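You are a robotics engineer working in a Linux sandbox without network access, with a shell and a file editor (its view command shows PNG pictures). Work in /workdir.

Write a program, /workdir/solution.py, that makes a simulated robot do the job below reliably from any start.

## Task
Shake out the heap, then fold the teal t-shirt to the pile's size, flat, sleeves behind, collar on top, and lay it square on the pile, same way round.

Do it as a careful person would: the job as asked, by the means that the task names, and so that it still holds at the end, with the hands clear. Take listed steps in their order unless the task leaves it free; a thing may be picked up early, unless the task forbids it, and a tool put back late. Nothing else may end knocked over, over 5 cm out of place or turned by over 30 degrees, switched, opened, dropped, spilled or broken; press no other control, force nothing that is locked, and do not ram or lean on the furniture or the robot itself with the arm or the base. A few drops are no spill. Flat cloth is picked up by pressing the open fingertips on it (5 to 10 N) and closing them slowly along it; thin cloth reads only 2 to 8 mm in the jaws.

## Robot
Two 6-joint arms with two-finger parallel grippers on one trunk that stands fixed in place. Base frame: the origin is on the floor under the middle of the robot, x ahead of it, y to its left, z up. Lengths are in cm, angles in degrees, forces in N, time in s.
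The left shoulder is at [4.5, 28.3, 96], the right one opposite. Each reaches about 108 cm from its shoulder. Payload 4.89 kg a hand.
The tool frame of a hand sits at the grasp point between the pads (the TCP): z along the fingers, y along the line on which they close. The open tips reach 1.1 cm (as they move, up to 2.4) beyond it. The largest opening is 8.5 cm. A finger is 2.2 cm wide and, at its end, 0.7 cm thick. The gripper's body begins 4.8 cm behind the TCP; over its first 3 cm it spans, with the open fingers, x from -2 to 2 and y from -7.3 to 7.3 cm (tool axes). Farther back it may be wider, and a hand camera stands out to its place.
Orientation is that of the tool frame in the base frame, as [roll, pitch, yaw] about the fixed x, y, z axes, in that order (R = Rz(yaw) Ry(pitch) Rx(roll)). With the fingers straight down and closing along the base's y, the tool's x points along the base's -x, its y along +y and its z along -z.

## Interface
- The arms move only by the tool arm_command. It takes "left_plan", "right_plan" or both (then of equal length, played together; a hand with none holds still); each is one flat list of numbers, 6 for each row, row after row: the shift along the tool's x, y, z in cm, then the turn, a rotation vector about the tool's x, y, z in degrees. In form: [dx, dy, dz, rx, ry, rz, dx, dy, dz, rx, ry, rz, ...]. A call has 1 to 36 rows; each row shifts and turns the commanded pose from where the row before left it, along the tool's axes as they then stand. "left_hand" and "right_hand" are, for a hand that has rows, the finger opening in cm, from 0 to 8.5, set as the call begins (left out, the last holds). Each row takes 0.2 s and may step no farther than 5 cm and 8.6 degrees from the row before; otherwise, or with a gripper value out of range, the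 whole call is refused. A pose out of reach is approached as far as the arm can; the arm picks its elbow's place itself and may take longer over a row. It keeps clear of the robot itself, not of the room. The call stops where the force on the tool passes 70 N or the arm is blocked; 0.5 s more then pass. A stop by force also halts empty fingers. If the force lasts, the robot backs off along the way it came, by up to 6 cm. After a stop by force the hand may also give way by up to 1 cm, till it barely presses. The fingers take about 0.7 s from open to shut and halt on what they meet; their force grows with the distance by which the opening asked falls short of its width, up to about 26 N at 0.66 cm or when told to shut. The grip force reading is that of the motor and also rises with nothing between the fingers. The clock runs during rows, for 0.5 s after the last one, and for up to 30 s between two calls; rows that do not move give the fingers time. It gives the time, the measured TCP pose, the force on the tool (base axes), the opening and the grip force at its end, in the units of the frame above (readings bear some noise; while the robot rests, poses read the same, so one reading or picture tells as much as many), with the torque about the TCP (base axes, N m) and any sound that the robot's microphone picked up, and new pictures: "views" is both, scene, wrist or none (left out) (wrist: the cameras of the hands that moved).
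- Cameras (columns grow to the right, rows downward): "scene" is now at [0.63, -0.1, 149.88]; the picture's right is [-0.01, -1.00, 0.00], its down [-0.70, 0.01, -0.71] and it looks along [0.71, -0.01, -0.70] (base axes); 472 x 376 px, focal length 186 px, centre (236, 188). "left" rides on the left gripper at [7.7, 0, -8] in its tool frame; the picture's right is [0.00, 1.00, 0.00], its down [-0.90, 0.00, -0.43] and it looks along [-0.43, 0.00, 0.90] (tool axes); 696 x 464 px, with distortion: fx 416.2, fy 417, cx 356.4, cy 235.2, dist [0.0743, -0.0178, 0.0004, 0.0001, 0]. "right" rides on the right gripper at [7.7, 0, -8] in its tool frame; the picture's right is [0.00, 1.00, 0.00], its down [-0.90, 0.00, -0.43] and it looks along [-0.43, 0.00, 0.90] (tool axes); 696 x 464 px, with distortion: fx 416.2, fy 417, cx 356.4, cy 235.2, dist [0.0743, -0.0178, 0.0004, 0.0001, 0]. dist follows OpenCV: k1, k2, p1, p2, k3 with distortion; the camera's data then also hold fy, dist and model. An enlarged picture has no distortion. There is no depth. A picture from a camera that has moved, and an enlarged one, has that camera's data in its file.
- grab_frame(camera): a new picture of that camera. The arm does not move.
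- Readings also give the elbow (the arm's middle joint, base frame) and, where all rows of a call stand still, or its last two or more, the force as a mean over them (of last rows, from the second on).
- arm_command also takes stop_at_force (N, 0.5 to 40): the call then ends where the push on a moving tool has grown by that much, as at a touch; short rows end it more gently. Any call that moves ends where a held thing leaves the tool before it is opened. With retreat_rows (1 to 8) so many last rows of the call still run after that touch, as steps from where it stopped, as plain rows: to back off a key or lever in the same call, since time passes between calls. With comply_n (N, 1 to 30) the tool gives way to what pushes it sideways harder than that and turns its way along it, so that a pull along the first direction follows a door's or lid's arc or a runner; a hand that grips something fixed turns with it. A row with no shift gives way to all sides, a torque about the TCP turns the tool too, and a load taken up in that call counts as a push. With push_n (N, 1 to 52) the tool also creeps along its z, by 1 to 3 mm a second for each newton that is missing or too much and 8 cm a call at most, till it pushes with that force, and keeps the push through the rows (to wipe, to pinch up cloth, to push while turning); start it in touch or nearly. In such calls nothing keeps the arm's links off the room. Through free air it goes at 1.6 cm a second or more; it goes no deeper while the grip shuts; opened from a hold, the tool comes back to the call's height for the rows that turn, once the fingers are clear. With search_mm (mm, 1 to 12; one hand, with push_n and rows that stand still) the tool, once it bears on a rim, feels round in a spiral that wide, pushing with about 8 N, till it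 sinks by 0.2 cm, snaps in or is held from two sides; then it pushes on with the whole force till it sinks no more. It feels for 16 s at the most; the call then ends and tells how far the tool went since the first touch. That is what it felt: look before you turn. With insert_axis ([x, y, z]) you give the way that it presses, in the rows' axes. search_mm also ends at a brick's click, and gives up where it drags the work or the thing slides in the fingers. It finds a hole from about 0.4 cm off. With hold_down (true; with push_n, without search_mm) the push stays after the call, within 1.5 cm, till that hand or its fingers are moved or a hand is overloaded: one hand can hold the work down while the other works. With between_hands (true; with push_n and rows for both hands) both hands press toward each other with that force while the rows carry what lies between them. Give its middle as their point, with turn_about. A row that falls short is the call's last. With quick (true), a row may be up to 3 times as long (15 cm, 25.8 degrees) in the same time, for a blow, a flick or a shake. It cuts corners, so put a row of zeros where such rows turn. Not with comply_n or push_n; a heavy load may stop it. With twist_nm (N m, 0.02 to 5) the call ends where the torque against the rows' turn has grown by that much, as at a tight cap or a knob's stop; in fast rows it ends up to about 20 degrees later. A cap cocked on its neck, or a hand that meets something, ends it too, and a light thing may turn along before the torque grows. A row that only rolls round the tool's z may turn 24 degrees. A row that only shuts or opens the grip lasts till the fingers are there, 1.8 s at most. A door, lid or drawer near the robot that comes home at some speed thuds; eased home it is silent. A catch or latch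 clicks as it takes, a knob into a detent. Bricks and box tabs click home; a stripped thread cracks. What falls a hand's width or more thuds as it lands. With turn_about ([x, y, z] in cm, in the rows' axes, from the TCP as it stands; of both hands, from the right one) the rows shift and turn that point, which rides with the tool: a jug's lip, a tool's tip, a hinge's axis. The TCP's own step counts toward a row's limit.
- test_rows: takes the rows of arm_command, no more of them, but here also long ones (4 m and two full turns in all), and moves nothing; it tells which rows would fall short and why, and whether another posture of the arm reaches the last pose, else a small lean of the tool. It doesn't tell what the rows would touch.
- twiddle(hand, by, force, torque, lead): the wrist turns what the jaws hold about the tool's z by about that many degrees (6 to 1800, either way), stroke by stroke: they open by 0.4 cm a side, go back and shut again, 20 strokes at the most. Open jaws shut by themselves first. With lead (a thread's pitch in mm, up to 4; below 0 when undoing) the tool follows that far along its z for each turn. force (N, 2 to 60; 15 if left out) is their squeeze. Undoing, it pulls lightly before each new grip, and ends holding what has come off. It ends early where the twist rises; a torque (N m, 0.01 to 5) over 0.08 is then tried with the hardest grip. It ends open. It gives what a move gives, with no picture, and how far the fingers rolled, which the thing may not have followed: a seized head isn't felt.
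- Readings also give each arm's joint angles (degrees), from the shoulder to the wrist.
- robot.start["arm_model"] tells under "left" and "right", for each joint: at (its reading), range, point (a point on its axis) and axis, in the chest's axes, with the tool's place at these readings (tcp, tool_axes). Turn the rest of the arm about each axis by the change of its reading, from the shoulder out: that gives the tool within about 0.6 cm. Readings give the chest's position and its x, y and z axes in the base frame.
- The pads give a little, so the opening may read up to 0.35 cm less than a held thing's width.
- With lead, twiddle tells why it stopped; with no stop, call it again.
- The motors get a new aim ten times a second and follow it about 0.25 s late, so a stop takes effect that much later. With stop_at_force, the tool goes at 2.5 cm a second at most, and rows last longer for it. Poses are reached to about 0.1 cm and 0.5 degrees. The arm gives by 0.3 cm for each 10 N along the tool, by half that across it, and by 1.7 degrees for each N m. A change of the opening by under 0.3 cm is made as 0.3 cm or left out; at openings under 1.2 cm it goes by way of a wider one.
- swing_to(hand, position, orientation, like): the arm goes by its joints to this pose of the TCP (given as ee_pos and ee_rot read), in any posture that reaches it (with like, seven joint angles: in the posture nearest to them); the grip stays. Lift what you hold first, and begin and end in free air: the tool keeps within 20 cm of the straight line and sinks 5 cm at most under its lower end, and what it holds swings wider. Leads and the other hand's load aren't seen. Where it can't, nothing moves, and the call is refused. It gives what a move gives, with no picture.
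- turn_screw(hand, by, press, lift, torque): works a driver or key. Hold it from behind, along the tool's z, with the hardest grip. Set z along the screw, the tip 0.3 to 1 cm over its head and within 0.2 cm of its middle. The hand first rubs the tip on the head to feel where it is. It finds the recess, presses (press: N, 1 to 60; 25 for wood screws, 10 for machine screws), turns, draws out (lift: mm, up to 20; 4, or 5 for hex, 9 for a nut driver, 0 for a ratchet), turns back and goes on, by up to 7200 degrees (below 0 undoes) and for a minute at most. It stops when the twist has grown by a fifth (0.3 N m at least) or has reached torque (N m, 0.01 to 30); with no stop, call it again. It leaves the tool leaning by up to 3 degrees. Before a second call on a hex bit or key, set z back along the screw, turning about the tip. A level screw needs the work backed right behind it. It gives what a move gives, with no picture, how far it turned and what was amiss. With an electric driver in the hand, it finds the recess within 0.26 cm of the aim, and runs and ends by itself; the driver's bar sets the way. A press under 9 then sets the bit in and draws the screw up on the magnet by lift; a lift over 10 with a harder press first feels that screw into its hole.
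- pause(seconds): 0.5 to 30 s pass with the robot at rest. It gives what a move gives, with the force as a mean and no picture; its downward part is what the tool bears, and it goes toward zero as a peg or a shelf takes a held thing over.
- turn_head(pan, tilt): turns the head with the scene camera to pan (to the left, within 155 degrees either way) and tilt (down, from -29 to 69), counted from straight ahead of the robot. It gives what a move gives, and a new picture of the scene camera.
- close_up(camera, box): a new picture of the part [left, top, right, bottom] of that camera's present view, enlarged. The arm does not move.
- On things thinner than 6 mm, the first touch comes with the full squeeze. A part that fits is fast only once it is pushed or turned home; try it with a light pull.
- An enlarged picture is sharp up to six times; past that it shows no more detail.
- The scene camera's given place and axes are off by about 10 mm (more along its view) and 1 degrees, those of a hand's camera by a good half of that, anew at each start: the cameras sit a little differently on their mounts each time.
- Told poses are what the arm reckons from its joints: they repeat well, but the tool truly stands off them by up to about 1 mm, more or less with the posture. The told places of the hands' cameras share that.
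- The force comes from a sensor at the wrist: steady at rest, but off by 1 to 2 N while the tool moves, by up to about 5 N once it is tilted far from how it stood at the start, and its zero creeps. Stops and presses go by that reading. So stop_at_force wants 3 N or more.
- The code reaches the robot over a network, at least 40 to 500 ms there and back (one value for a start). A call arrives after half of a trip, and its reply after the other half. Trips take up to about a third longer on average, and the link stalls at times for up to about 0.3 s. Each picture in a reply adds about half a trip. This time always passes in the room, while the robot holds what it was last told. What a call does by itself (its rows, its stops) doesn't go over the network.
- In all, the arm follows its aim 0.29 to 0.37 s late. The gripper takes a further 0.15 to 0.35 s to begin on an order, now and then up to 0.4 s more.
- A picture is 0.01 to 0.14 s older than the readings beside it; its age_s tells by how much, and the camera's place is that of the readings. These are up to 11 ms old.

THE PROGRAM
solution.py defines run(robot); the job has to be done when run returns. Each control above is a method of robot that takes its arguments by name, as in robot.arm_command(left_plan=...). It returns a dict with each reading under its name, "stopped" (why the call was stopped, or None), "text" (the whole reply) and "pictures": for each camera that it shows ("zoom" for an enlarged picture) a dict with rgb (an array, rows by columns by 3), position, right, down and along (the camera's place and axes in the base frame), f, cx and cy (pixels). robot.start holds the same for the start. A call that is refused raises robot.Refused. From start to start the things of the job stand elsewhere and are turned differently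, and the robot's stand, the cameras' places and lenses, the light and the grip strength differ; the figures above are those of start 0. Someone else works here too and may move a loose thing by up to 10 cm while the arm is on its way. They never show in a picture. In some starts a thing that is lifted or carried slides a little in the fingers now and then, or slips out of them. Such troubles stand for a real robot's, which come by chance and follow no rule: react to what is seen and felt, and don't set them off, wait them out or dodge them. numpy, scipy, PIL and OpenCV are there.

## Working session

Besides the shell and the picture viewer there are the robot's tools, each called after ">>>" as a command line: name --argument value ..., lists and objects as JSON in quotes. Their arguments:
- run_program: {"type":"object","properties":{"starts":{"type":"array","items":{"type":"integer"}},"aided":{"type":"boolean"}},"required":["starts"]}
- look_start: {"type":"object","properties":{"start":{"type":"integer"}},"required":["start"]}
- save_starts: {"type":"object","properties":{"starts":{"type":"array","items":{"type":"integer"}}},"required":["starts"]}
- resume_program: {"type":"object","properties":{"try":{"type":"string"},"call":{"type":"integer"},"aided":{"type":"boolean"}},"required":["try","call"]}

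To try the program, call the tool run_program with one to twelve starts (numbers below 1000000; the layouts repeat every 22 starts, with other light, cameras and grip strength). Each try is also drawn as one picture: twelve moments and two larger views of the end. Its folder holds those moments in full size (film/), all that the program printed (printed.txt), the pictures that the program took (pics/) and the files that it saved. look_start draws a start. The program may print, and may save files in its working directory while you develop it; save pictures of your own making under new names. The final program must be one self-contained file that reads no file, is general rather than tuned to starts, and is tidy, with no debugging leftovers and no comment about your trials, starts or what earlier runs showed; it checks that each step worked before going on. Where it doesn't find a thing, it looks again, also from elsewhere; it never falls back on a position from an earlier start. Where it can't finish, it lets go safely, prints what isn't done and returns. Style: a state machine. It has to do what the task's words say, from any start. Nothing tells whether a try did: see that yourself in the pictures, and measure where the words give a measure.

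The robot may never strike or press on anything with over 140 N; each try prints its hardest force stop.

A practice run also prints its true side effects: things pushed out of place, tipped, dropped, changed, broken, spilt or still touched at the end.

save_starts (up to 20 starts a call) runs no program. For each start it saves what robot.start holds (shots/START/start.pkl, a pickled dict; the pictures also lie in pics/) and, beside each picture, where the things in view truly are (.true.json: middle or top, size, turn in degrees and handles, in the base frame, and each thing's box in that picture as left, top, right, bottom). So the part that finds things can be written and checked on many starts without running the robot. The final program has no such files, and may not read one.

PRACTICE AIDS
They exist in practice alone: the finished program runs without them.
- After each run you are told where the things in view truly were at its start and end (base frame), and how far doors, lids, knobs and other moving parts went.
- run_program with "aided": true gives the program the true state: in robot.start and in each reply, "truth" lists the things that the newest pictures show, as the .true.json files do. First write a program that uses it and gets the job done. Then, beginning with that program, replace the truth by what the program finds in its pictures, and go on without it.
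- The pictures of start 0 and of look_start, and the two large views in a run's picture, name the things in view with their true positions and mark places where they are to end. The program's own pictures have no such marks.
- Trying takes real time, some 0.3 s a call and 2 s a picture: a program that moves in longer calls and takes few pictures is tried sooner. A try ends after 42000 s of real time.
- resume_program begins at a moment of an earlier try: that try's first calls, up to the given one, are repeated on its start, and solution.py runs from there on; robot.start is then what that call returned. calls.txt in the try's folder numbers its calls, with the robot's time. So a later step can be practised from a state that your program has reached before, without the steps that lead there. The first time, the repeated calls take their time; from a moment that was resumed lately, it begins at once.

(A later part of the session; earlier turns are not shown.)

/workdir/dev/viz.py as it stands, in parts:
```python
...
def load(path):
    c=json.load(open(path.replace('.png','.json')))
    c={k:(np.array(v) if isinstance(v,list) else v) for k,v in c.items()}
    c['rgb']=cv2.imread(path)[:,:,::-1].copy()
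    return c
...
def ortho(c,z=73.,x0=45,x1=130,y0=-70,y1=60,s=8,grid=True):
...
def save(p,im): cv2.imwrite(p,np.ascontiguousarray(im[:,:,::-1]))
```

View /workdir/pics/m.png

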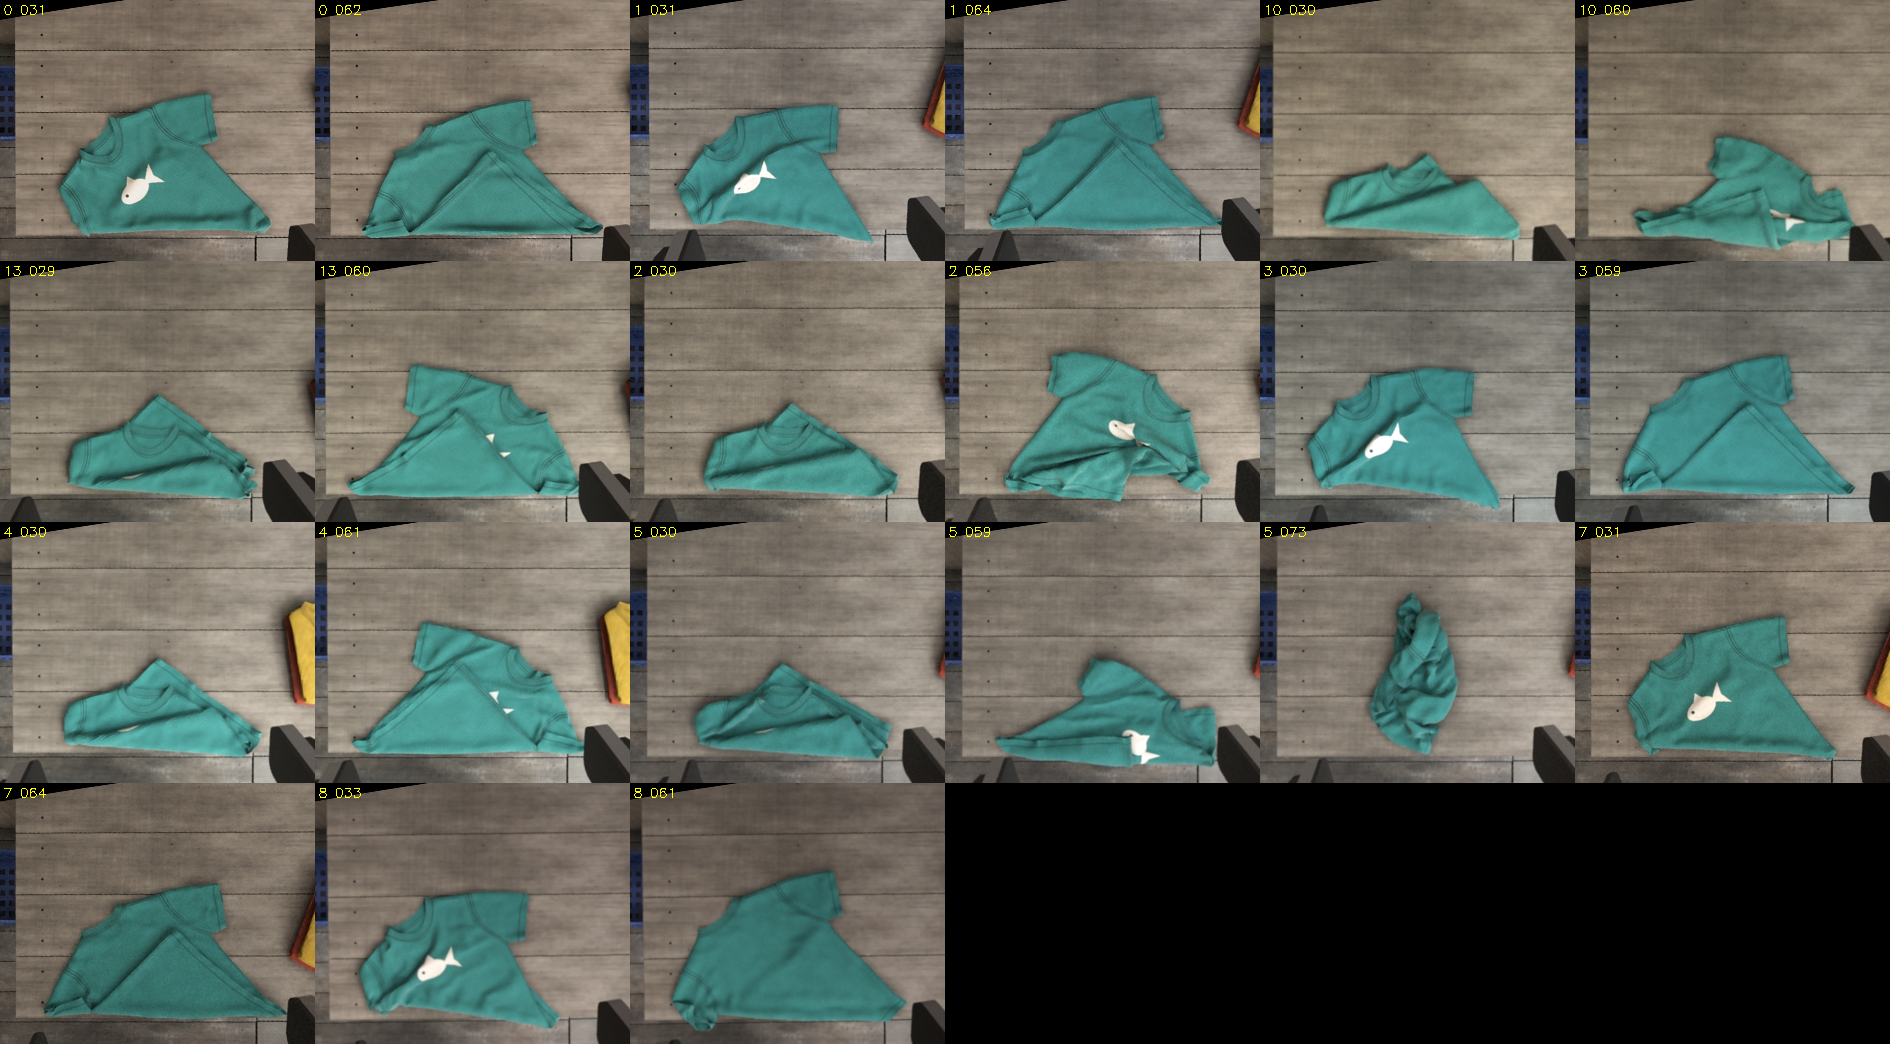

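```bash
cd /workdir; grep -B1 MISS runs/008_start5/log.txt | cut -c1-420; python3 - <<'EOF'
import sys; sys.path.insert(0,'dev')
from viz import *
a=ortho(load('runs/008_start0/pics/062_left.png'),73.3,56,98,-20,42,14)
b=ortho(load('runs/008_start7/pics/031_left.png'),73.3,56,98,-20,42,14)
c=ortho(load('runs/007_start1/pics/076_left.png'),73.3,56,98,-20,42,14)
d=ortho(load('runs/007_start7/pics/036_left.png'),73.3,56,98,-16,46,14)
save('pics/m.png',np.vstack([np.hstack([a,b]),np.hstack([c,d])]))
EOF
```

```text
   PICS ['scene'] {"name": "small teal t-shirt", "centre": [80.0, 11.7, 104.3], "corners": [[66.1, 6.1, 112.9], [96.5, 10.2, 88.1], [97.0, 11.0, 88.4], [66.2, 17.4, 107.6]], "top_z": 120.7, "own_corners": [[97.0, 11.0, 88.4], [67.4, 12.5, 86.6], [64.5, 10.4, 117.7], [92.0, 11.6, 117.8]], "lies_open": 0.2, "neck": [76.0, 13.4, 107.2]}
MISS 20.5 t: 131.2 | left_ee_pos: [90.4, 12.27, 121.12] | left_ee_rot: [-174.3, 26.5, -177.8] | left_ft_force: [0.2, 0.1, 0.2] | left_wrist_torque: [0.01, 0.05, 0.05] | left_width: 0.44 | left_finger_force: 20.6 | left_joint angles: [10.8, 48.8, 0.0, 20.0, 95.9, 90.2, 11.6] | left_elbow: [37.29, 35.32, 124.0] | right_ee_pos: [
--
   PICS ['scene'] {"name": "small teal t-shirt", "centre": [79.5, 12.8, 101.9], "corners": [[66.0, 6.9, 111.1], [95.6, 12.5, 84.9], [96.0, 13.4, 85.1], [65.8, 18.2, 105.9]], "top_z": 118.3, "own_corners": [[96.0, 13.4, 85.1], [66.2, 12.4, 84.8], [64.5, 11.1, 115.9], [92.1, 12.8, 114.8]], "lies_open": 0.19, "neck": [75.6, 14.4, 105.1]}
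MISS 49.1 t: 132.4 | left_ee_pos: [90.61, 13.39, 118.13] | left_ee_rot: [-174.9, 24.6, -178.3] | left_ft_force: [-0.5, -0.2, 0.4] | left_wrist_torque: [0.06, -0.02, 0.07] | left_width: 0.44 | left_finger_force: 20.3 | left_joint angles: [10.0, 47.6, 0.0, 25.8, 98.5, 89.8, 10.6] | left_elbow: [36.8, 35.91, 124.71] | right_ee_po
```

View /workdir/pics/m.png

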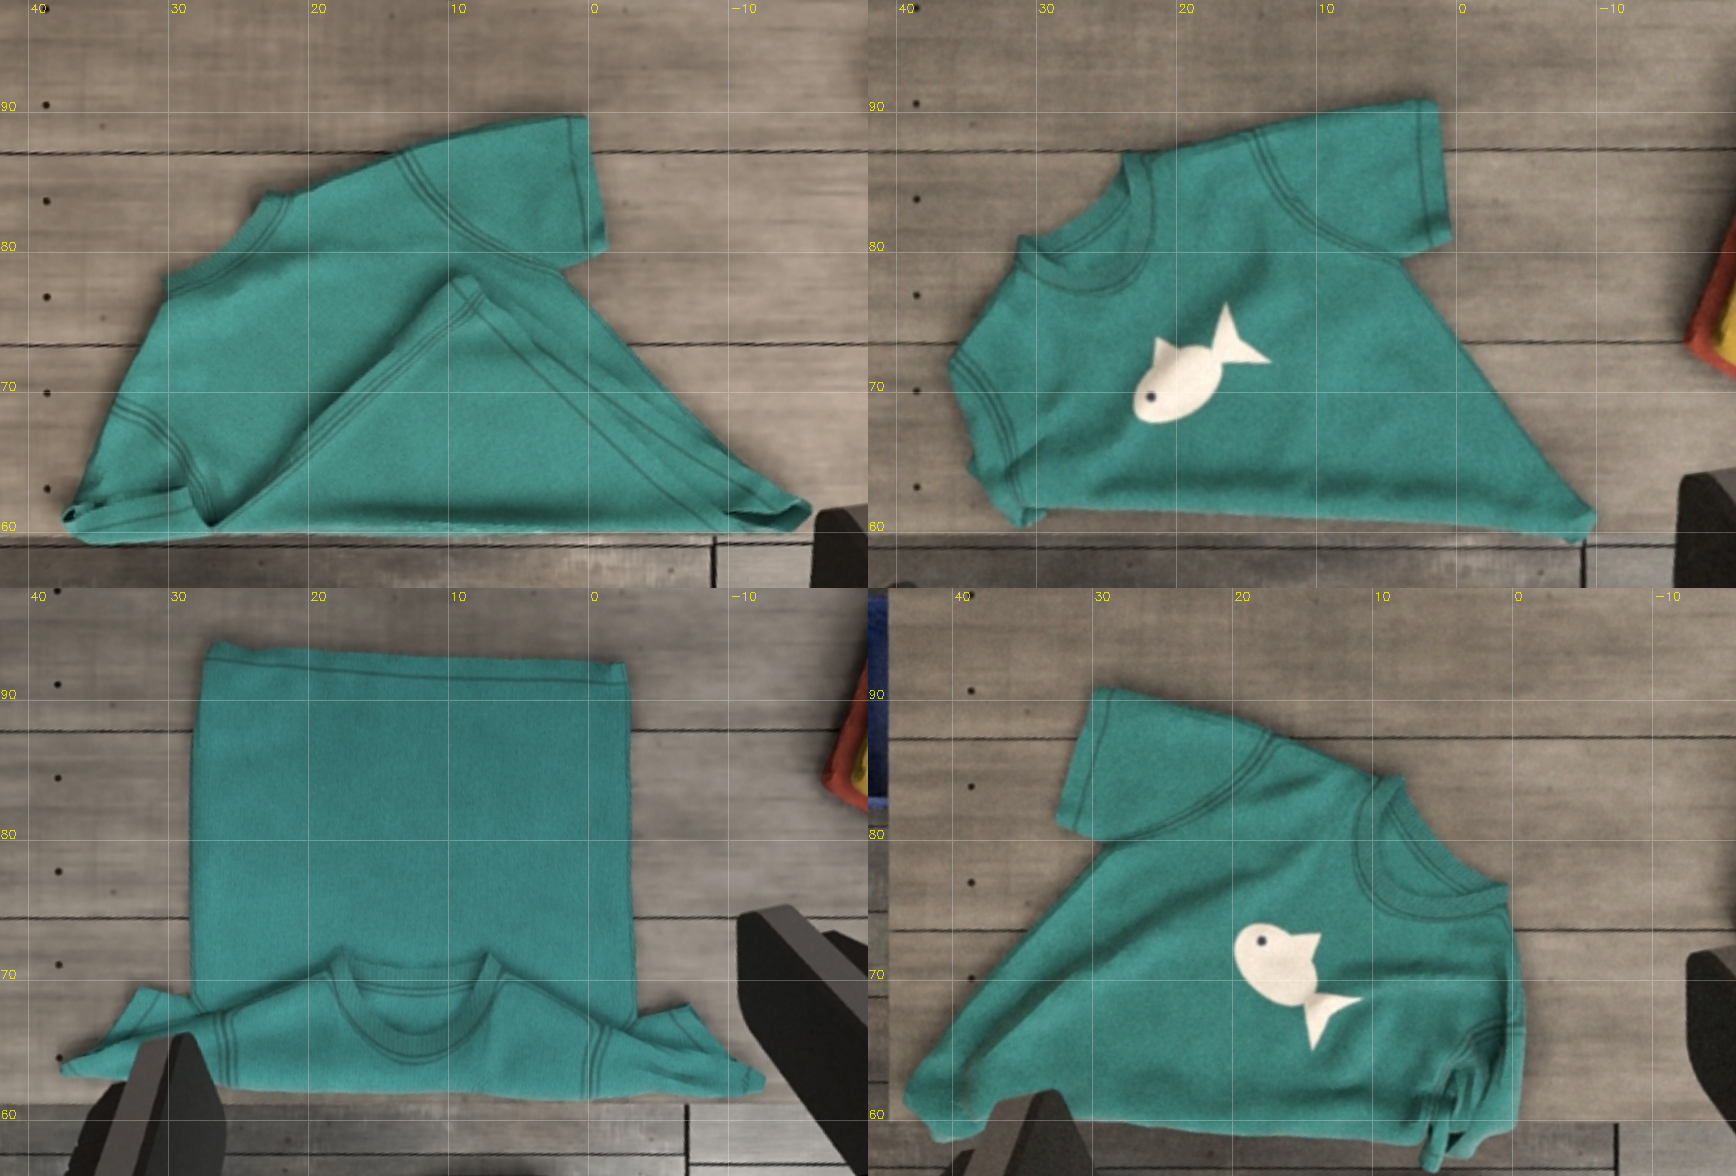

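```bash
cd /workdir && ls dev runs && cat dev/lib2.py
```

```text
dev:
e1.py
e2.py
e3.py
e4.py
e5.py
key.py
lib.py
lib2.py
mk.sh
mont.py
see.py
t1.py
tops.py
viz.py

runs:
002_start1
004_start0
005_start0
005_start2
005_start3
006_start0
006_start1
006_start2
006_start3
006_start4
006_start5
007_start0
007_start1
007_start2
007_start3
007_start4
007_start5
007_start6
007_start7
008_start0
008_start1
008_start10
008_start13
008_start2
008_start3
008_start4
008_start5
008_start7
008_start8
import time, json
import numpy as np, cv2
from scipy.spatial.transform import Rotation
HANDS=("left","right"); SIDE={'left':1,'right':-1}; OTHER={'left':'right','right':'left'}
BASE={'left':np.array([6.,42.]),'right':np.array([6.,-42.])}
TABLE=73.0; TIP=2.4
_log=open('log.txt','a')
def log(*a): print(*a,file=_log,flush=True)
class Trouble(Exception): pass
def unit(v): v=np.asarray(v,float); return v/(np.linalg.norm(v)+1e-9)
def heading(v): return float(np.degrees(np.arctan2(v[1],v[0])))
def direction(a): return np.array([np.cos(np.radians(a)),np.sin(np.radians(a))])
def wrap(a): return (a+180)%360-180
def pose(xy,z,yaw=0,lean=(0,0)): return np.array([xy[0],xy[1],z,yaw,lean[0],lean[1]],float)
def frame(q):
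    c,s=direction(q[3])
    R=Rotation.from_rotvec([q[5],-q[4],0],degrees=True).as_matrix()@np.array([[-c,-s,0],[-s,c,0],[0,0,-1]])
    return q[:3]-TIP*R[:,2],R
def arm_heading(h,xy):
    d=np.asarray(xy[:2])-BASE[h]
    return heading(d)+SIDE[h]*np.degrees(np.arcsin(13.35/np.linalg.norm(d)))
def slack(h,q):
    p,R=frame(q); w=p-24.2*R[:,2]; e=direction(arm_heading(h,w))
    j=w-10*unit(np.cross(R[:,2],[-e[1],e[0],0]))
    return 81.6-np.hypot((j[:2]-BASE[h])@e,j[2]-96)
def reachable(h,q,margin=0.6):
    out=direction(arm_heading(h,q)); q=q.copy()
    for _ in range(75):
        if slack(h,q)>margin: return q
        q[4:]+=out
    raise Trouble(f'{h} cannot reach {q[:3].round(1)}')
def pinch_pose(h,xy,closing,prefer=None):
    """closing: heading of the line along which the jaws close"""
    a=arm_heading(h,xy); best=None
    for yaw in (closing-90,closing+90):
        rel=wrap(yaw-a); 
        if abs(rel)>165: continue
        ax=direction(a+rel); sg=1 if abs(rel)<90 else -1
        for lean in range(0,26 if sg>0 else 40,2):
            q=pose(xy,TABLE,a+rel,ax*sg*lean)
            if slack(h,q)>0.8:
                cost=lean*10+abs(rel-(prefer or 0))*.2
                if best is None or cost<best[0]: best=(cost,q)
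                break
    if best is None: raise Trouble(f'{h} cannot pinch at {xy}')
    return best[1]
def pinch_any(h,xy,closing,prefer=None):
    for d in (0,15,-15,30,-30,45,-45,60,-60,75,-75,90):
        try: return pinch_pose(h,xy,closing+d,prefer)
        except Trouble: pass
    raise Trouble(f'{h} cannot pinch at {xy}')
def up(q,dz): return q+np.array([0,0,dz,0,0,0.])
class Bot:
    def __init__(s,robot):
        s.r=robot; s.last=dict(robot.start); s.n=0; s.yaw={h:0. for h in HANDS}
    def call(s,name,**k):
        t=time.time(); o=getattr(s.r,name)(**k); s.last.update(o); s.n+=1
        log(f"[{s.n}] {name} t={o.get('t')} real={time.time()-t:.1f} stop={o.get('stopped')}",*[f"{h[0]}:{s.at(h).round(1).tolist()} w{o.get(h+'_width')} f{o.get(h+'_ft_force')}" for h in HANDS if h+'_width' in o])
        if 'pictures' in o and o['pictures']: log('   PICS',list(o['pictures']),json.dumps(shirt(s)))
        return o
    def tcp(s,h): return np.array(s.last[h+'_ee_pos'],float),Rotation.from_euler('xyz',s.last[h+'_ee_rot'],degrees=True).as_matrix()
    def at(s,h):
        p,R=s.tcp(h); z=R[:,2]; lean=unit(z[:2])*np.degrees(np.arccos(np.clip(-z[2],-1,1)))
        x=Rotation.from_rotvec([-lean[1],lean[0],0],degrees=True).apply(R[:,0])
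        s.yaw[h]+=wrap(heading(-x)-s.yaw[h])
        return np.array([*(p+TIP*z),s.yaw[h],*lean])
    def play(s,paths,grip=None,**k):
        rows={}
        for h,path in paths.items():
            p,R=s.tcp(h); rows[h]=[]
            for q in path:
                p1,R1=frame(q)
                rows[h].append([*(R.T@(p1-p)),*Rotation.from_matrix(R.T@R1).as_rotvec(degrees=True)]); p,R=p1,R1
        n=len(path)
        for i in range(0,n,36):
            a={h+'_plan':[round(float(v),4) for r in rows[h][i:i+36] for v in r] for h in rows}
            if i==0: a.update({h+'_hand':w for h,w in (grip or {}).items()})
            kk=dict(k)
            if i+36<n: kk.pop('views',None)
            for h in paths: s.yaw[h]=paths[h][min(i+35,n-1)][3]
            o=s.call('arm_command',**a,**kk)
            if o.get('stopped'): break
        return o
    def move(s,ways,step=4.6,grip=None,rest=0,quick=False,**k):
        ways={h:[s.at(h)]+(w if isinstance(w,list) else [w]) for h,w in ways.items()}
        n=max(len(w) for w in ways.values()); turn=8.2
        if quick: step,turn=step*2,turn*2.8; k['quick']=True
        paths={h:[] for h in ways}
        for h in ways: ways[h]+=[ways[h][-1]]*(n-len(ways[h]))
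        for j in range(1,n):
            m=1
            while True:
                leg={h:[w[j-1] if j==1 else paths[h][-1]]+[reachable(h,w[j-1]+(w[j]-w[j-1])*i/m) for i in range(1,m+1)] for h,w in ways.items()}
                worst=0
                for L in leg.values():
                    F=[frame(q) for q in L]
                    for (p0,R0),(p1,R1) in zip(F,F[1:]):
                        worst=max(worst,np.linalg.norm(p1-p0)/step,np.degrees(Rotation.from_matrix(R0.T@R1).magnitude())/turn)
                if worst<=1 or m>100: break
                m=max(m+1,int(m*worst))
            for h in ways: paths[h]+=leg[h][1:]
            if quick and j<n-1:
                for h in ways: paths[h].append(paths[h][-1])
        for h in paths: paths[h]+=[paths[h][-1]]*rest
        o=s.play(paths,grip,**k)
        miss=max(np.linalg.norm(s.at(h)[:3]-paths[h][-1][:3]) for h in paths)
        if miss>1.0: log('MISS',round(miss,1),o['text'][:300].replace('\n',' | '))
        return o
    def still(s,hands,rows=1,grip=None,**k):
        return s.call('arm_command',**{h+'_plan':[0]*6*rows for h in hands},**{h+'_hand':w for h,w in (grip or {}).items()},**k)
def project(c,P):
    d=np.asarray(P,float)-c['position']
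    z=d@c['along']; x=d@c['right']/z; y=d@c['down']/z
    if c.get('dist') is not None:
        k1,k2,p1,p2,k3=c['dist']; r=x*x+y*y
        z=np.where(r>1.6,-1,z); s=1+k1*r+k2*r*r+k3*r**3
        x,y=x*s+2*p1*x*y+p2*(r+2*x*x),y*s+p1*(r+2*y*y)+2*p2*x*y
    u=c['cx']+c['f']*x; v=c['cy']+c.get('fy',c['f'])*y
    return np.stack([np.where(z>0,u,-1e4),np.where(z>0,v,-1e4)],-1)
def rays(c,uv):
    uv=np.asarray(uv,float).reshape(-1,1,2)
    K=np.array([[c['f'],0,c['cx']],[0,c.get('fy',c['f']),c['cy']],[0,0,1]])
    n=cv2.undistortPoints(uv,K,np.array(c['dist']) if c.get('dist') is not None else None).reshape(-1,2)
    return n[:,:1]*c['right']+n[:,1:]*c['down']+c['along']
def on_plane(c,uv,value,axis=2):
    d=rays(c,uv); return c['position']+d*((value-c['position'][axis])/d[:,axis])[:,None]
def teal(rgb):
    f=cv2.GaussianBlur(rgb,(0,0),0.8).astype(np.float32); r,g,b=f[...,0],f[...,1],f[...,2]
    m=((g-r)>0.22*g+3)&((b-r)>0.12*g)&(b<1.15*g)&(b>0.62*g)
    return cv2.morphologyEx(m.astype(np.uint8),cv2.MORPH_OPEN,np.ones((3,3),np.uint8))
def outline(mask):
    cs,_=cv2.findContours(mask,cv2.RETR_EXTERNAL,cv2.CHAIN_APPROX_NONE)
    return max(cs,key=cv2.contourArea)[:,0,:]+0.5
def shirt(b):
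    for t in b.last.get('truth',[]) or []:
        if 'teal' in t['name']: return t
def named(b,p):
    t=shirt(b)
    if not t: return ''
    d=[np.linalg.norm(np.array(c)-p) for c in t['own_corners']]
    return 'ABCD'[int(np.argmin(d))]+f' {min(d):.1f} all {np.round(d,1)} open {t["lies_open"]}'
def zoom(b,P,size=60):
    c=b.scene; uv=project(c,P); r=c['f']*size/2/((np.asarray(P)-c['position'])@c['along'])
    box=[max(0,uv[0]-r*1.25),max(0,uv[1]-r),min(472,uv[0]+r*1.25),min(376,uv[1]+r)]
    return b.call('close_up',camera='scene',box=[int(v) for v in box])['pictures']['zoom']
def pinch(b,Q,w=3.5,force=7,views=None):
    b.move({h:[up(q,8),up(q,0.8)] for h,q in Q.items()},grip={h:w for h in Q})
    b.still(Q,2,push_n=force)
    b.still(Q,1,{h:0 for h in Q},push_n=force,**({'views':views} if views else {}))
def shake(b,hands,n=2,a=-12):
    b.play({h:[up(b.at(h),d) for d in [a,a,0,0]*n] for h in hands},quick=True)
PARK={'left':pose((56,38),103),'right':pose((56,-32),103)}
def top_view(b,xy=(76,13)):
    q=pose((xy[0]-2,xy[1]),128,-172,25*direction(8))
    W={h:[up(b.at(h),max(0,92-b.at(h)[2])),t] for h,t in (('left',q),('right',PARK['right']))}
    b.move(W,grip={h:8.5 for h in HANDS},quick=True,rest=1)
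    return b.call('grab_frame',camera='left')['pictures']['left']
def stretch(b,mid,z,w,Y,limit=2.0,dz={'left':0,'right':0}):
    for w in np.arange(w,58,2.5):
        b.move({x:pose((mid[0],mid[1]+SIDE[x]*w/2),z+dz[x],Y[x]) for x in HANDS})
        held(b,HANDS)
        if (b.last['right_ft_force'][1]-b.last['left_ft_force'][1])/2>limit: break
    log('span',w); return w

def held(b,hands):
    for h in hands:
        if b.last[h+'_width']<0.06: raise Trouble(h+' lost the cloth')
```

```bash
cd /workdir && cat dev/see.py dev/e5.py dev/key.py dev/mk.sh dev/viz.py dev/tops.py dev/mont.py
```

```text
PX=5; X1,Y1,NX,NY=118.,52.,66,108
def to_px(P): P=np.asarray(P,float); return np.stack([(Y1-P[...,1])*PX-.5,(X1-P[...,0])*PX-.5],-1)
def to_cm(uv): uv=np.asarray(uv,float); return np.stack([X1-(uv[...,1]+.5)/PX,Y1-(uv[...,0]+.5)/PX],-1)
def plan(c,z):
    v,u=np.mgrid[:NX*PX,:NY*PX]; P=to_cm(np.stack([u,v],-1))
    uv=(project(c,np.concatenate([P,np.full(u.shape+(1,),z)],-1))-.5).astype(np.float32)
    return cv2.remap(c['rgb'],uv[...,0],uv[...,1],cv2.INTER_LINEAR)
class Shape:
    STEP=0.25
    def __init__(s,c,z=0.4):
        s.rgb=plan(c,TABLE+z); m=teal(s.rgb)
        cs,_=cv2.findContours(m,cv2.RETR_EXTERNAL,cv2.CHAIN_APPROX_NONE)
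        if not cs: raise Trouble('no shirt')
        k=max(cs,key=cv2.contourArea); s.mask=cv2.drawContours(np.zeros_like(m),[k],0,1,-1)
        s.area=s.mask.sum()/PX**2
        P=to_cm(k[:,0]); P=np.vstack([P,P[:1]]); t=np.r_[0,np.cumsum(np.linalg.norm(np.diff(P,axis=0),axis=1))]
        from scipy.ndimage import gaussian_filter1d
        P=gaussian_filter1d(P[:-1],1.5,axis=0,mode='wrap'); P=np.vstack([P,P[:1]]); t=np.r_[0,np.cumsum(np.linalg.norm(np.diff(P,axis=0),axis=1))]
        g=np.arange(0,t[-1],s.STEP); s.P=np.stack([np.interp(g,t,P[:,i]) for i in (0,1)],1)
        if np.sum(s.P[:,0]*np.roll(s.P[:,1],-1)-s.P[:,1]*np.roll(s.P[:,0],-1))<0: s.P=s.P[::-1]
        s.mid=to_cm(np.argwhere(s.mask).mean(0)[::-1])
    def walk(s,i,cm): return s.P[(i+int(round(cm/s.STEP)))%len(s.P)]
    def turning(s,cm):
        n=int(cm/s.STEP); a=s.P-np.roll(s.P,n,0); b=np.roll(s.P,-n,0)-s.P
        return np.degrees(np.arctan2(a[:,0]*b[:,1]-a[:,1]*b[:,0],(a*b).sum(1)))
    def corners(s,cm=3.,least=50):
        from scipy.ndimage import maximum_filter1d
        t=s.turning(cm); return [i for i in np.flatnonzero((t>least)&(t==maximum_filter1d(t,int(1.6*cm/s.STEP),mode='wrap')))]
    def outward(s,i,cm=3.): return unit(unit(s.P[i]-s.walk(i,cm))+unit(s.P[i]-s.walk(i,-cm)))
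    def hem(s):
        best=None; K=s.corners(); n=len(s.P)
        for i in K:
            for j in K:
                w=np.linalg.norm(s.P[j]-s.P[i]); m=(j-i)%n
                if not 25<w<34 or m*s.STEP>w*1.2: continue
                e=unit(s.P[j]-s.P[i]); inward=np.array([-e[1],e[0]])
                bow=np.abs((s.P[(i+np.arange(m))%n]-s.P[i])@inward).max()
                sides=[(s.walk(i,-d)-s.P[i])@inward/d for d in (7,14)]+[(s.walk(j,d)-s.P[j])@inward/d for d in (7,14)]
                cost=bow/2.5+(1-min(sides))/0.2+abs(w-30)/6
                if bow<3 and min(sides)>0.78 and (best is None or cost<best[0]): best=(cost,i,j)
        return best
def corner_pose(S,i,h,inset=1.6):
    u=S.outward(i); return pinch_any(h,S.P[i]-inset*u,heading(u)+90)
def lay_front(b,w,Y,depth):
    b.move({x:[pose((97,8+SIDE[x]*w/2),TABLE+depth+1,Y[x]),pose((72,12+SIDE[x]*w/2),TABLE+7,Y[x]),pose((63,12+SIDE[x]*w/2),TABLE+1.5,Y[x])] for x in HANDS},step=3.5)
    b.still(HANDS,1,{x:3.5 for x in HANDS})
def shake_out(b,S,n):
    K=[i for i in S.corners(3,40)]
    i=max(K,key=lambda i:(S.P[i]-S.mid)@direction([120,0,60,180][n%4]))
    h='left' if S.P[i][1]>0 else 'right'; g=OTHER[h]; s=SIDE[h]
    q=corner_pose(S,i,h); log('corner',named(b,q[:3]))
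    b.move({h:up(q,22),g:PARK[g]},quick=True,rest=1)
    pinch(b,{h:q},w=3)
    top=pose((84,4-s*4),130,q[3])
    b.move({h:[up(q,15),top]}); held(b,[h])
    shake(b,[h]); held(b,[h])
    c=zoom(b,top[:3]-[0,0,28],70); L=top[2]-on_plane(c,outline(teal(c['rgb'])),top[0],0)[:,2].min()
    log('hang',h,round(L,1),named(b,b.at(h)[:3]))
    p1=top.copy(); p1[2]=min(top[2],TABLE+L)
    p2=pose((63,4+s*32 if s>0 else -22),p1[2]-(24 if s>0 else 18),q[3])
    look=pose((64,6-s*6),100)
    c=b.move({h:[p1,p2],g:[PARK[g],look]},step=3.5,views='both')['pictures'][g]
    S=Shape(c); i=int(np.argmax(S.P@unit((p1-p2)[:2]))); log('tip',named(b,np.array([*S.P[i],TABLE])))
    q=corner_pose(S,i,g)
    pinch(b,{g:q},w=3)
    Y={x:b.at(x)[3] for x in HANDS}
    b.move({g:[up(q,14),pose((78,8-s*17),115,Y[g])],h:[b.at(h),pose((78,8+s*17),115,Y[h])]})
    w=stretch(b,(78,8),115,39,Y,1.5)-1
    shake(b,HANDS,a=-8); held(b,HANDS)
    zoom(b,(78,8,100),60)
    log('held',[named(b,b.at(x)[:3]) for x in HANDS])
    lay_front(b,w,Y,31)
def by_hem(b,S,H,k):
    A,B=S.P[H[1]],S.P[H[2]]; e=unit(B-A); n=np.array([-e[1],e[0]])
    pts=sorted([A+1.8*e+1.6*n,B-1.8*e+1.6*n],key=lambda p:-p[1]-.3*p[0])
    Q={x:pinch_any(x,p,heading(e)+(90 if k%2 else 0)) for x,p in zip(HANDS,pts)}
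    b.move({x:up(q,20) for x,q in Q.items()},quick=True,rest=1)
    pinch(b,Q,w=3,views='wrist')
    w=np.linalg.norm(pts[0]-pts[1]); turn=90-heading(pts[0]-pts[1])
    Y={x:Q[x][3]+turn for x in HANDS}
    b.move({x:[up(Q[x],10),pose((78,10+SIDE[x]*w/2),120,Y[x])] for x in HANDS}); held(b,HANDS)
    shake(b,HANDS,a=-8); held(b,HANDS)
    zoom(b,(78,10,100),60)
    log('held',[named(b,b.at(x)[:3]) for x in HANDS])
    if k%3==0:
        b.move({x:[pose((100,8+SIDE[x]*w/2),TABLE+42,Y[x]),pose((72,12+SIDE[x]*w/2),TABLE+8,Y[x]),pose((62,12+SIDE[x]*w/2),TABLE+1.5,Y[x])] for x in HANDS},step=3.5)
    else:
        xc=81; y0,y1=(36,-7) if k%3==1 else (-8,36)
        P=lambda x,y,z,xc=xc:pose((xc+SIDE[x]*w/2,y),z,Y[x]-90)
        mid=lambda x:pose(np.array([78,10])+SIDE[x]*w/2*direction(45),120,Y[x]-45)
        b.move({x:[mid(x),P(x,12,119,79),P(x,y0,TABLE+42,79)] for x in HANDS},views='scene')
        b.move({x:[P(x,y1+(y0-y1)*.25,TABLE+8),P(x,y1,TABLE+1.5)] for x in HANDS},step=3.5,views='scene')
    b.still(HANDS,1,{x:3 for x in HANDS})
def run(robot):
    b=Bot(robot); k=which(robot)
    b.scene=b.call('turn_head',pan=4,tilt=38)['pictures']['scene']
    for n in range(3):
        try:
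            S=Shape(top_view(b)); H=S.hem(); log('LAID',shirt(b)['lies_open'],S.area,H)
            if H: by_hem(b,S,H,k); S=Shape(top_view(b)); log('LAID',shirt(b)['lies_open'],S.area,S.hem()); return
            if n<2: shake_out(b,S,n)
        except Trouble as e:
            log('TROUBLE',e); b.still(HANDS,1,{x:3 for x in HANDS})
KEYS={0: [63.66, 22.33, 105.69], 1: [57.68, 24.68, 99.18], 2: [62.23, 30.8, 105.65], 3: [54.23, 26.68, 98.43], 4: [53.2, 17.65, 104.32], 5: [65.78, 31.34, 101.13], 6: [60.64, 26.03, 97.63], 7: [55.36, 25.25, 106.44], 8: [53.38, 26.0, 106.21], 9: [54.41, 26.44, 101.57], 10: [66.27, 26.12, 96.76], 11: [59.17, 19.92, 97.16], 12: [68.57, 24.43, 101.38], 13: [55.23, 28.31, 96.82], 14: [62.23, 25.45, 102.33], 15: [64.93, 24.44, 101.96], 16: [57.97, 21.69, 104.97], 17: [69.46, 36.32, 103.41], 18: [69.26, 30.24, 101.23], 19: [57.84, 23.4, 106.48], 20: [59.11, 30.58, 104.19], 21: [65.16, 34.12, 104.51]}
def which(robot):
    p=np.array(robot.start['left_ee_pos']); return min(KEYS,key=lambda k:np.linalg.norm(p-KEYS[k]))
#!/bin/bash
cd /workdir; cat dev/lib2.py dev/key.py "$@" > solution.py; python3 -m py_compile solution.py; date
import json,cv2,numpy as np,pickle
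def load(path):
    c=json.load(open(path.replace('.png','.json')))
    c={k:(np.array(v) if isinstance(v,list) else v) for k,v in c.items()}
    c['rgb']=cv2.imread(path)[:,:,::-1].copy()
    return c
def project(c,P):
    d=np.asarray(P,float)-c['position']
    z=d@c['along']; x=d@c['right']/z; y=d@c['down']/z
    if c.get('dist') is not None:
        k1,k2,p1,p2,k3=c['dist']; r=x*x+y*y
        bad=r>1.6
        s=1+k1*r+k2*r*r+k3*r**3
        x,y=x*s+2*p1*x*y+p2*(r+2*x*x),y*s+p1*(r+2*y*y)+2*p2*x*y
        z=np.where(bad,-1,z)
    u=c['cx']+c['f']*x; v=c['cy']+c.get('fy',c['f'])*y
    return np.stack([np.where(z>0,u,-1e4),np.where(z>0,v,-1e4)],-1)
def ortho(c,z=73.,x0=45,x1=130,y0=-70,y1=60,s=8,grid=True):
    xs=x1-(np.arange(int((x1-x0)*s))+.5)/s; ys=y1-(np.arange(int((y1-y0)*s))+.5)/s
    X,Y=np.meshgrid(xs,ys,indexing='ij')
    uv=project(c,np.stack([X,Y,np.full_like(X,z)],-1)).astype(np.float32)
    im=cv2.remap(c['rgb'],uv[...,0]-.5,uv[...,1]-.5,cv2.INTER_LINEAR)
    if grid:
        o=im.copy()
        for x in range(int(np.ceil(x0/10))*10,int(x1),10):
            r=int((x1-x)*s); cv2.line(o,(0,r),(im.shape[1],r),(255,255,255),1); cv2.putText(im,str(x),(0,r-2),0,.4,(255,255,0),1)
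        for y in range(int(np.ceil(y0/10))*10,int(y1),10):
            r=int((y1-y)*s); cv2.line(o,(r,0),(r,im.shape[0]),(255,255,255),1); cv2.putText(im,str(y),(r+2,12),0,.4,(255,255,0),1)
        im=cv2.addWeighted(im,.75,o,.25,0)
    return im
def save(p,im): cv2.imwrite(p,np.ascontiguousarray(im[:,:,::-1]))
import sys,glob,os; sys.path.insert(0,'/workdir/dev')
from viz import *
def tops(run):
    out=[]
    for f in sorted(glob.glob(run+'/pics/*_left.png')+glob.glob(run+'/pics/*_right.png')):
        c=load(f)
        if c['along'][2]<-.985 and c['position'][2]>112: out.append((f,c))
    return out
if __name__=='__main__':
    cols=int(sys.argv[1]); s=float(sys.argv[2]); skip=int(sys.argv[3]); T=[]
    for r in sys.argv[4:]:
        for f,c in tops(r)[skip:]:
            im=np.ascontiguousarray(ortho(c,73.3,54,112,-22,48,s,grid=False))
            cv2.putText(im,r.split('start')[-1]+' '+os.path.basename(f)[:3],(3,14),0,.45,(255,255,0),1); T.append(im)
    while len(T)%cols: T.append(T[0]*0)
    save('/workdir/pics/m.png',np.vstack([np.hstack(T[i:i+cols]) for i in range(0,len(T),cols)]))
import sys,cv2,numpy as np,glob,os
def mont(files,out,cols=4,w=400,h=320):
    T=[]
    for f in files:
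        im=cv2.imread(f); s=min(w/im.shape[1],h/im.shape[0]); im=cv2.resize(im,None,fx=s,fy=s,interpolation=cv2.INTER_AREA)
        t=np.zeros((h,w,3),np.uint8); t[:im.shape[0],:im.shape[1]]=im[:h,:w]
        lab=f.split('/')[1].split('_')[-1].replace('start','s')+' '+os.path.basename(f)[:-4] if f.startswith('runs') else os.path.basename(f)[:-4]
        cv2.putText(t,lab,(3,14),0,.45,(0,0,0),3); cv2.putText(t,lab,(3,14),0,.45,(0,255,255),1); T.append(t)
    while len(T)%cols: T.append(np.zeros((h,w,3),np.uint8))
    cv2.imwrite(out,np.vstack([np.hstack(T[i:i+cols]) for i in range(0,len(T),cols)]))
if __name__=='__main__':
    cols,w,h=map(int,sys.argv[1].split(','))
    mont(sys.argv[2:],'pics/m.png',cols,w,h)
```

```bash
cd /workdir && python3 dev/tops.py 6 4 1 runs/008_start0 runs/008_start1 runs/008_start2 runs/008_start3 runs/008_start4 runs/008_start5 runs/008_start7 runs/008_start8 runs/008_start10 runs/008_start13; ls runs/008_start0 runs/008_start0/film; cat shots/0/pics/*scene.true.json | head -120
```

```text
runs/008_start0:
calls.txt
film
film.png
log.txt
pics
printed.txt
solution.py

runs/008_start0/film:
00_0s.png
01_6s.png
02_12s.png
03_25s.png
04_36s.png
05_41s.png
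06_58s.png
07_67s.png
08_79s.png
09_95s.png
10_103s.png
11_113s.png
{"time_s": 0.0, "things": [{"name": "small teal t-shirt", "centre": [73.5, 2.5, 76.2], "corners": [[77.1, -7.9, 73.9], [85.4, 2.4, 73.2], [66.5, 12.0, 73.4], [62.6, 2.2, 74.2]], "top_z": 84.5, "own_corners": [[67.4, 2.1, 73.1], [70.9, 1.5, 73.2], [76.9, -6.7, 73.1], [68.4, 10.0, 73.1]], "lies_open": 0.21, "neck": [83.2, 0.7, 73.2], "box": [210, 173, 248, 209]}, {"name": "folded small t-shirt", "centre": [87.8, -32.7, 76.1], "size": [18.9, 22.9, 2.1], "yaw": -66.0, "tilt": 0, "foot_top_z": [75.1, 77.2], "box": [267, 159, 310, 186]}]}
```

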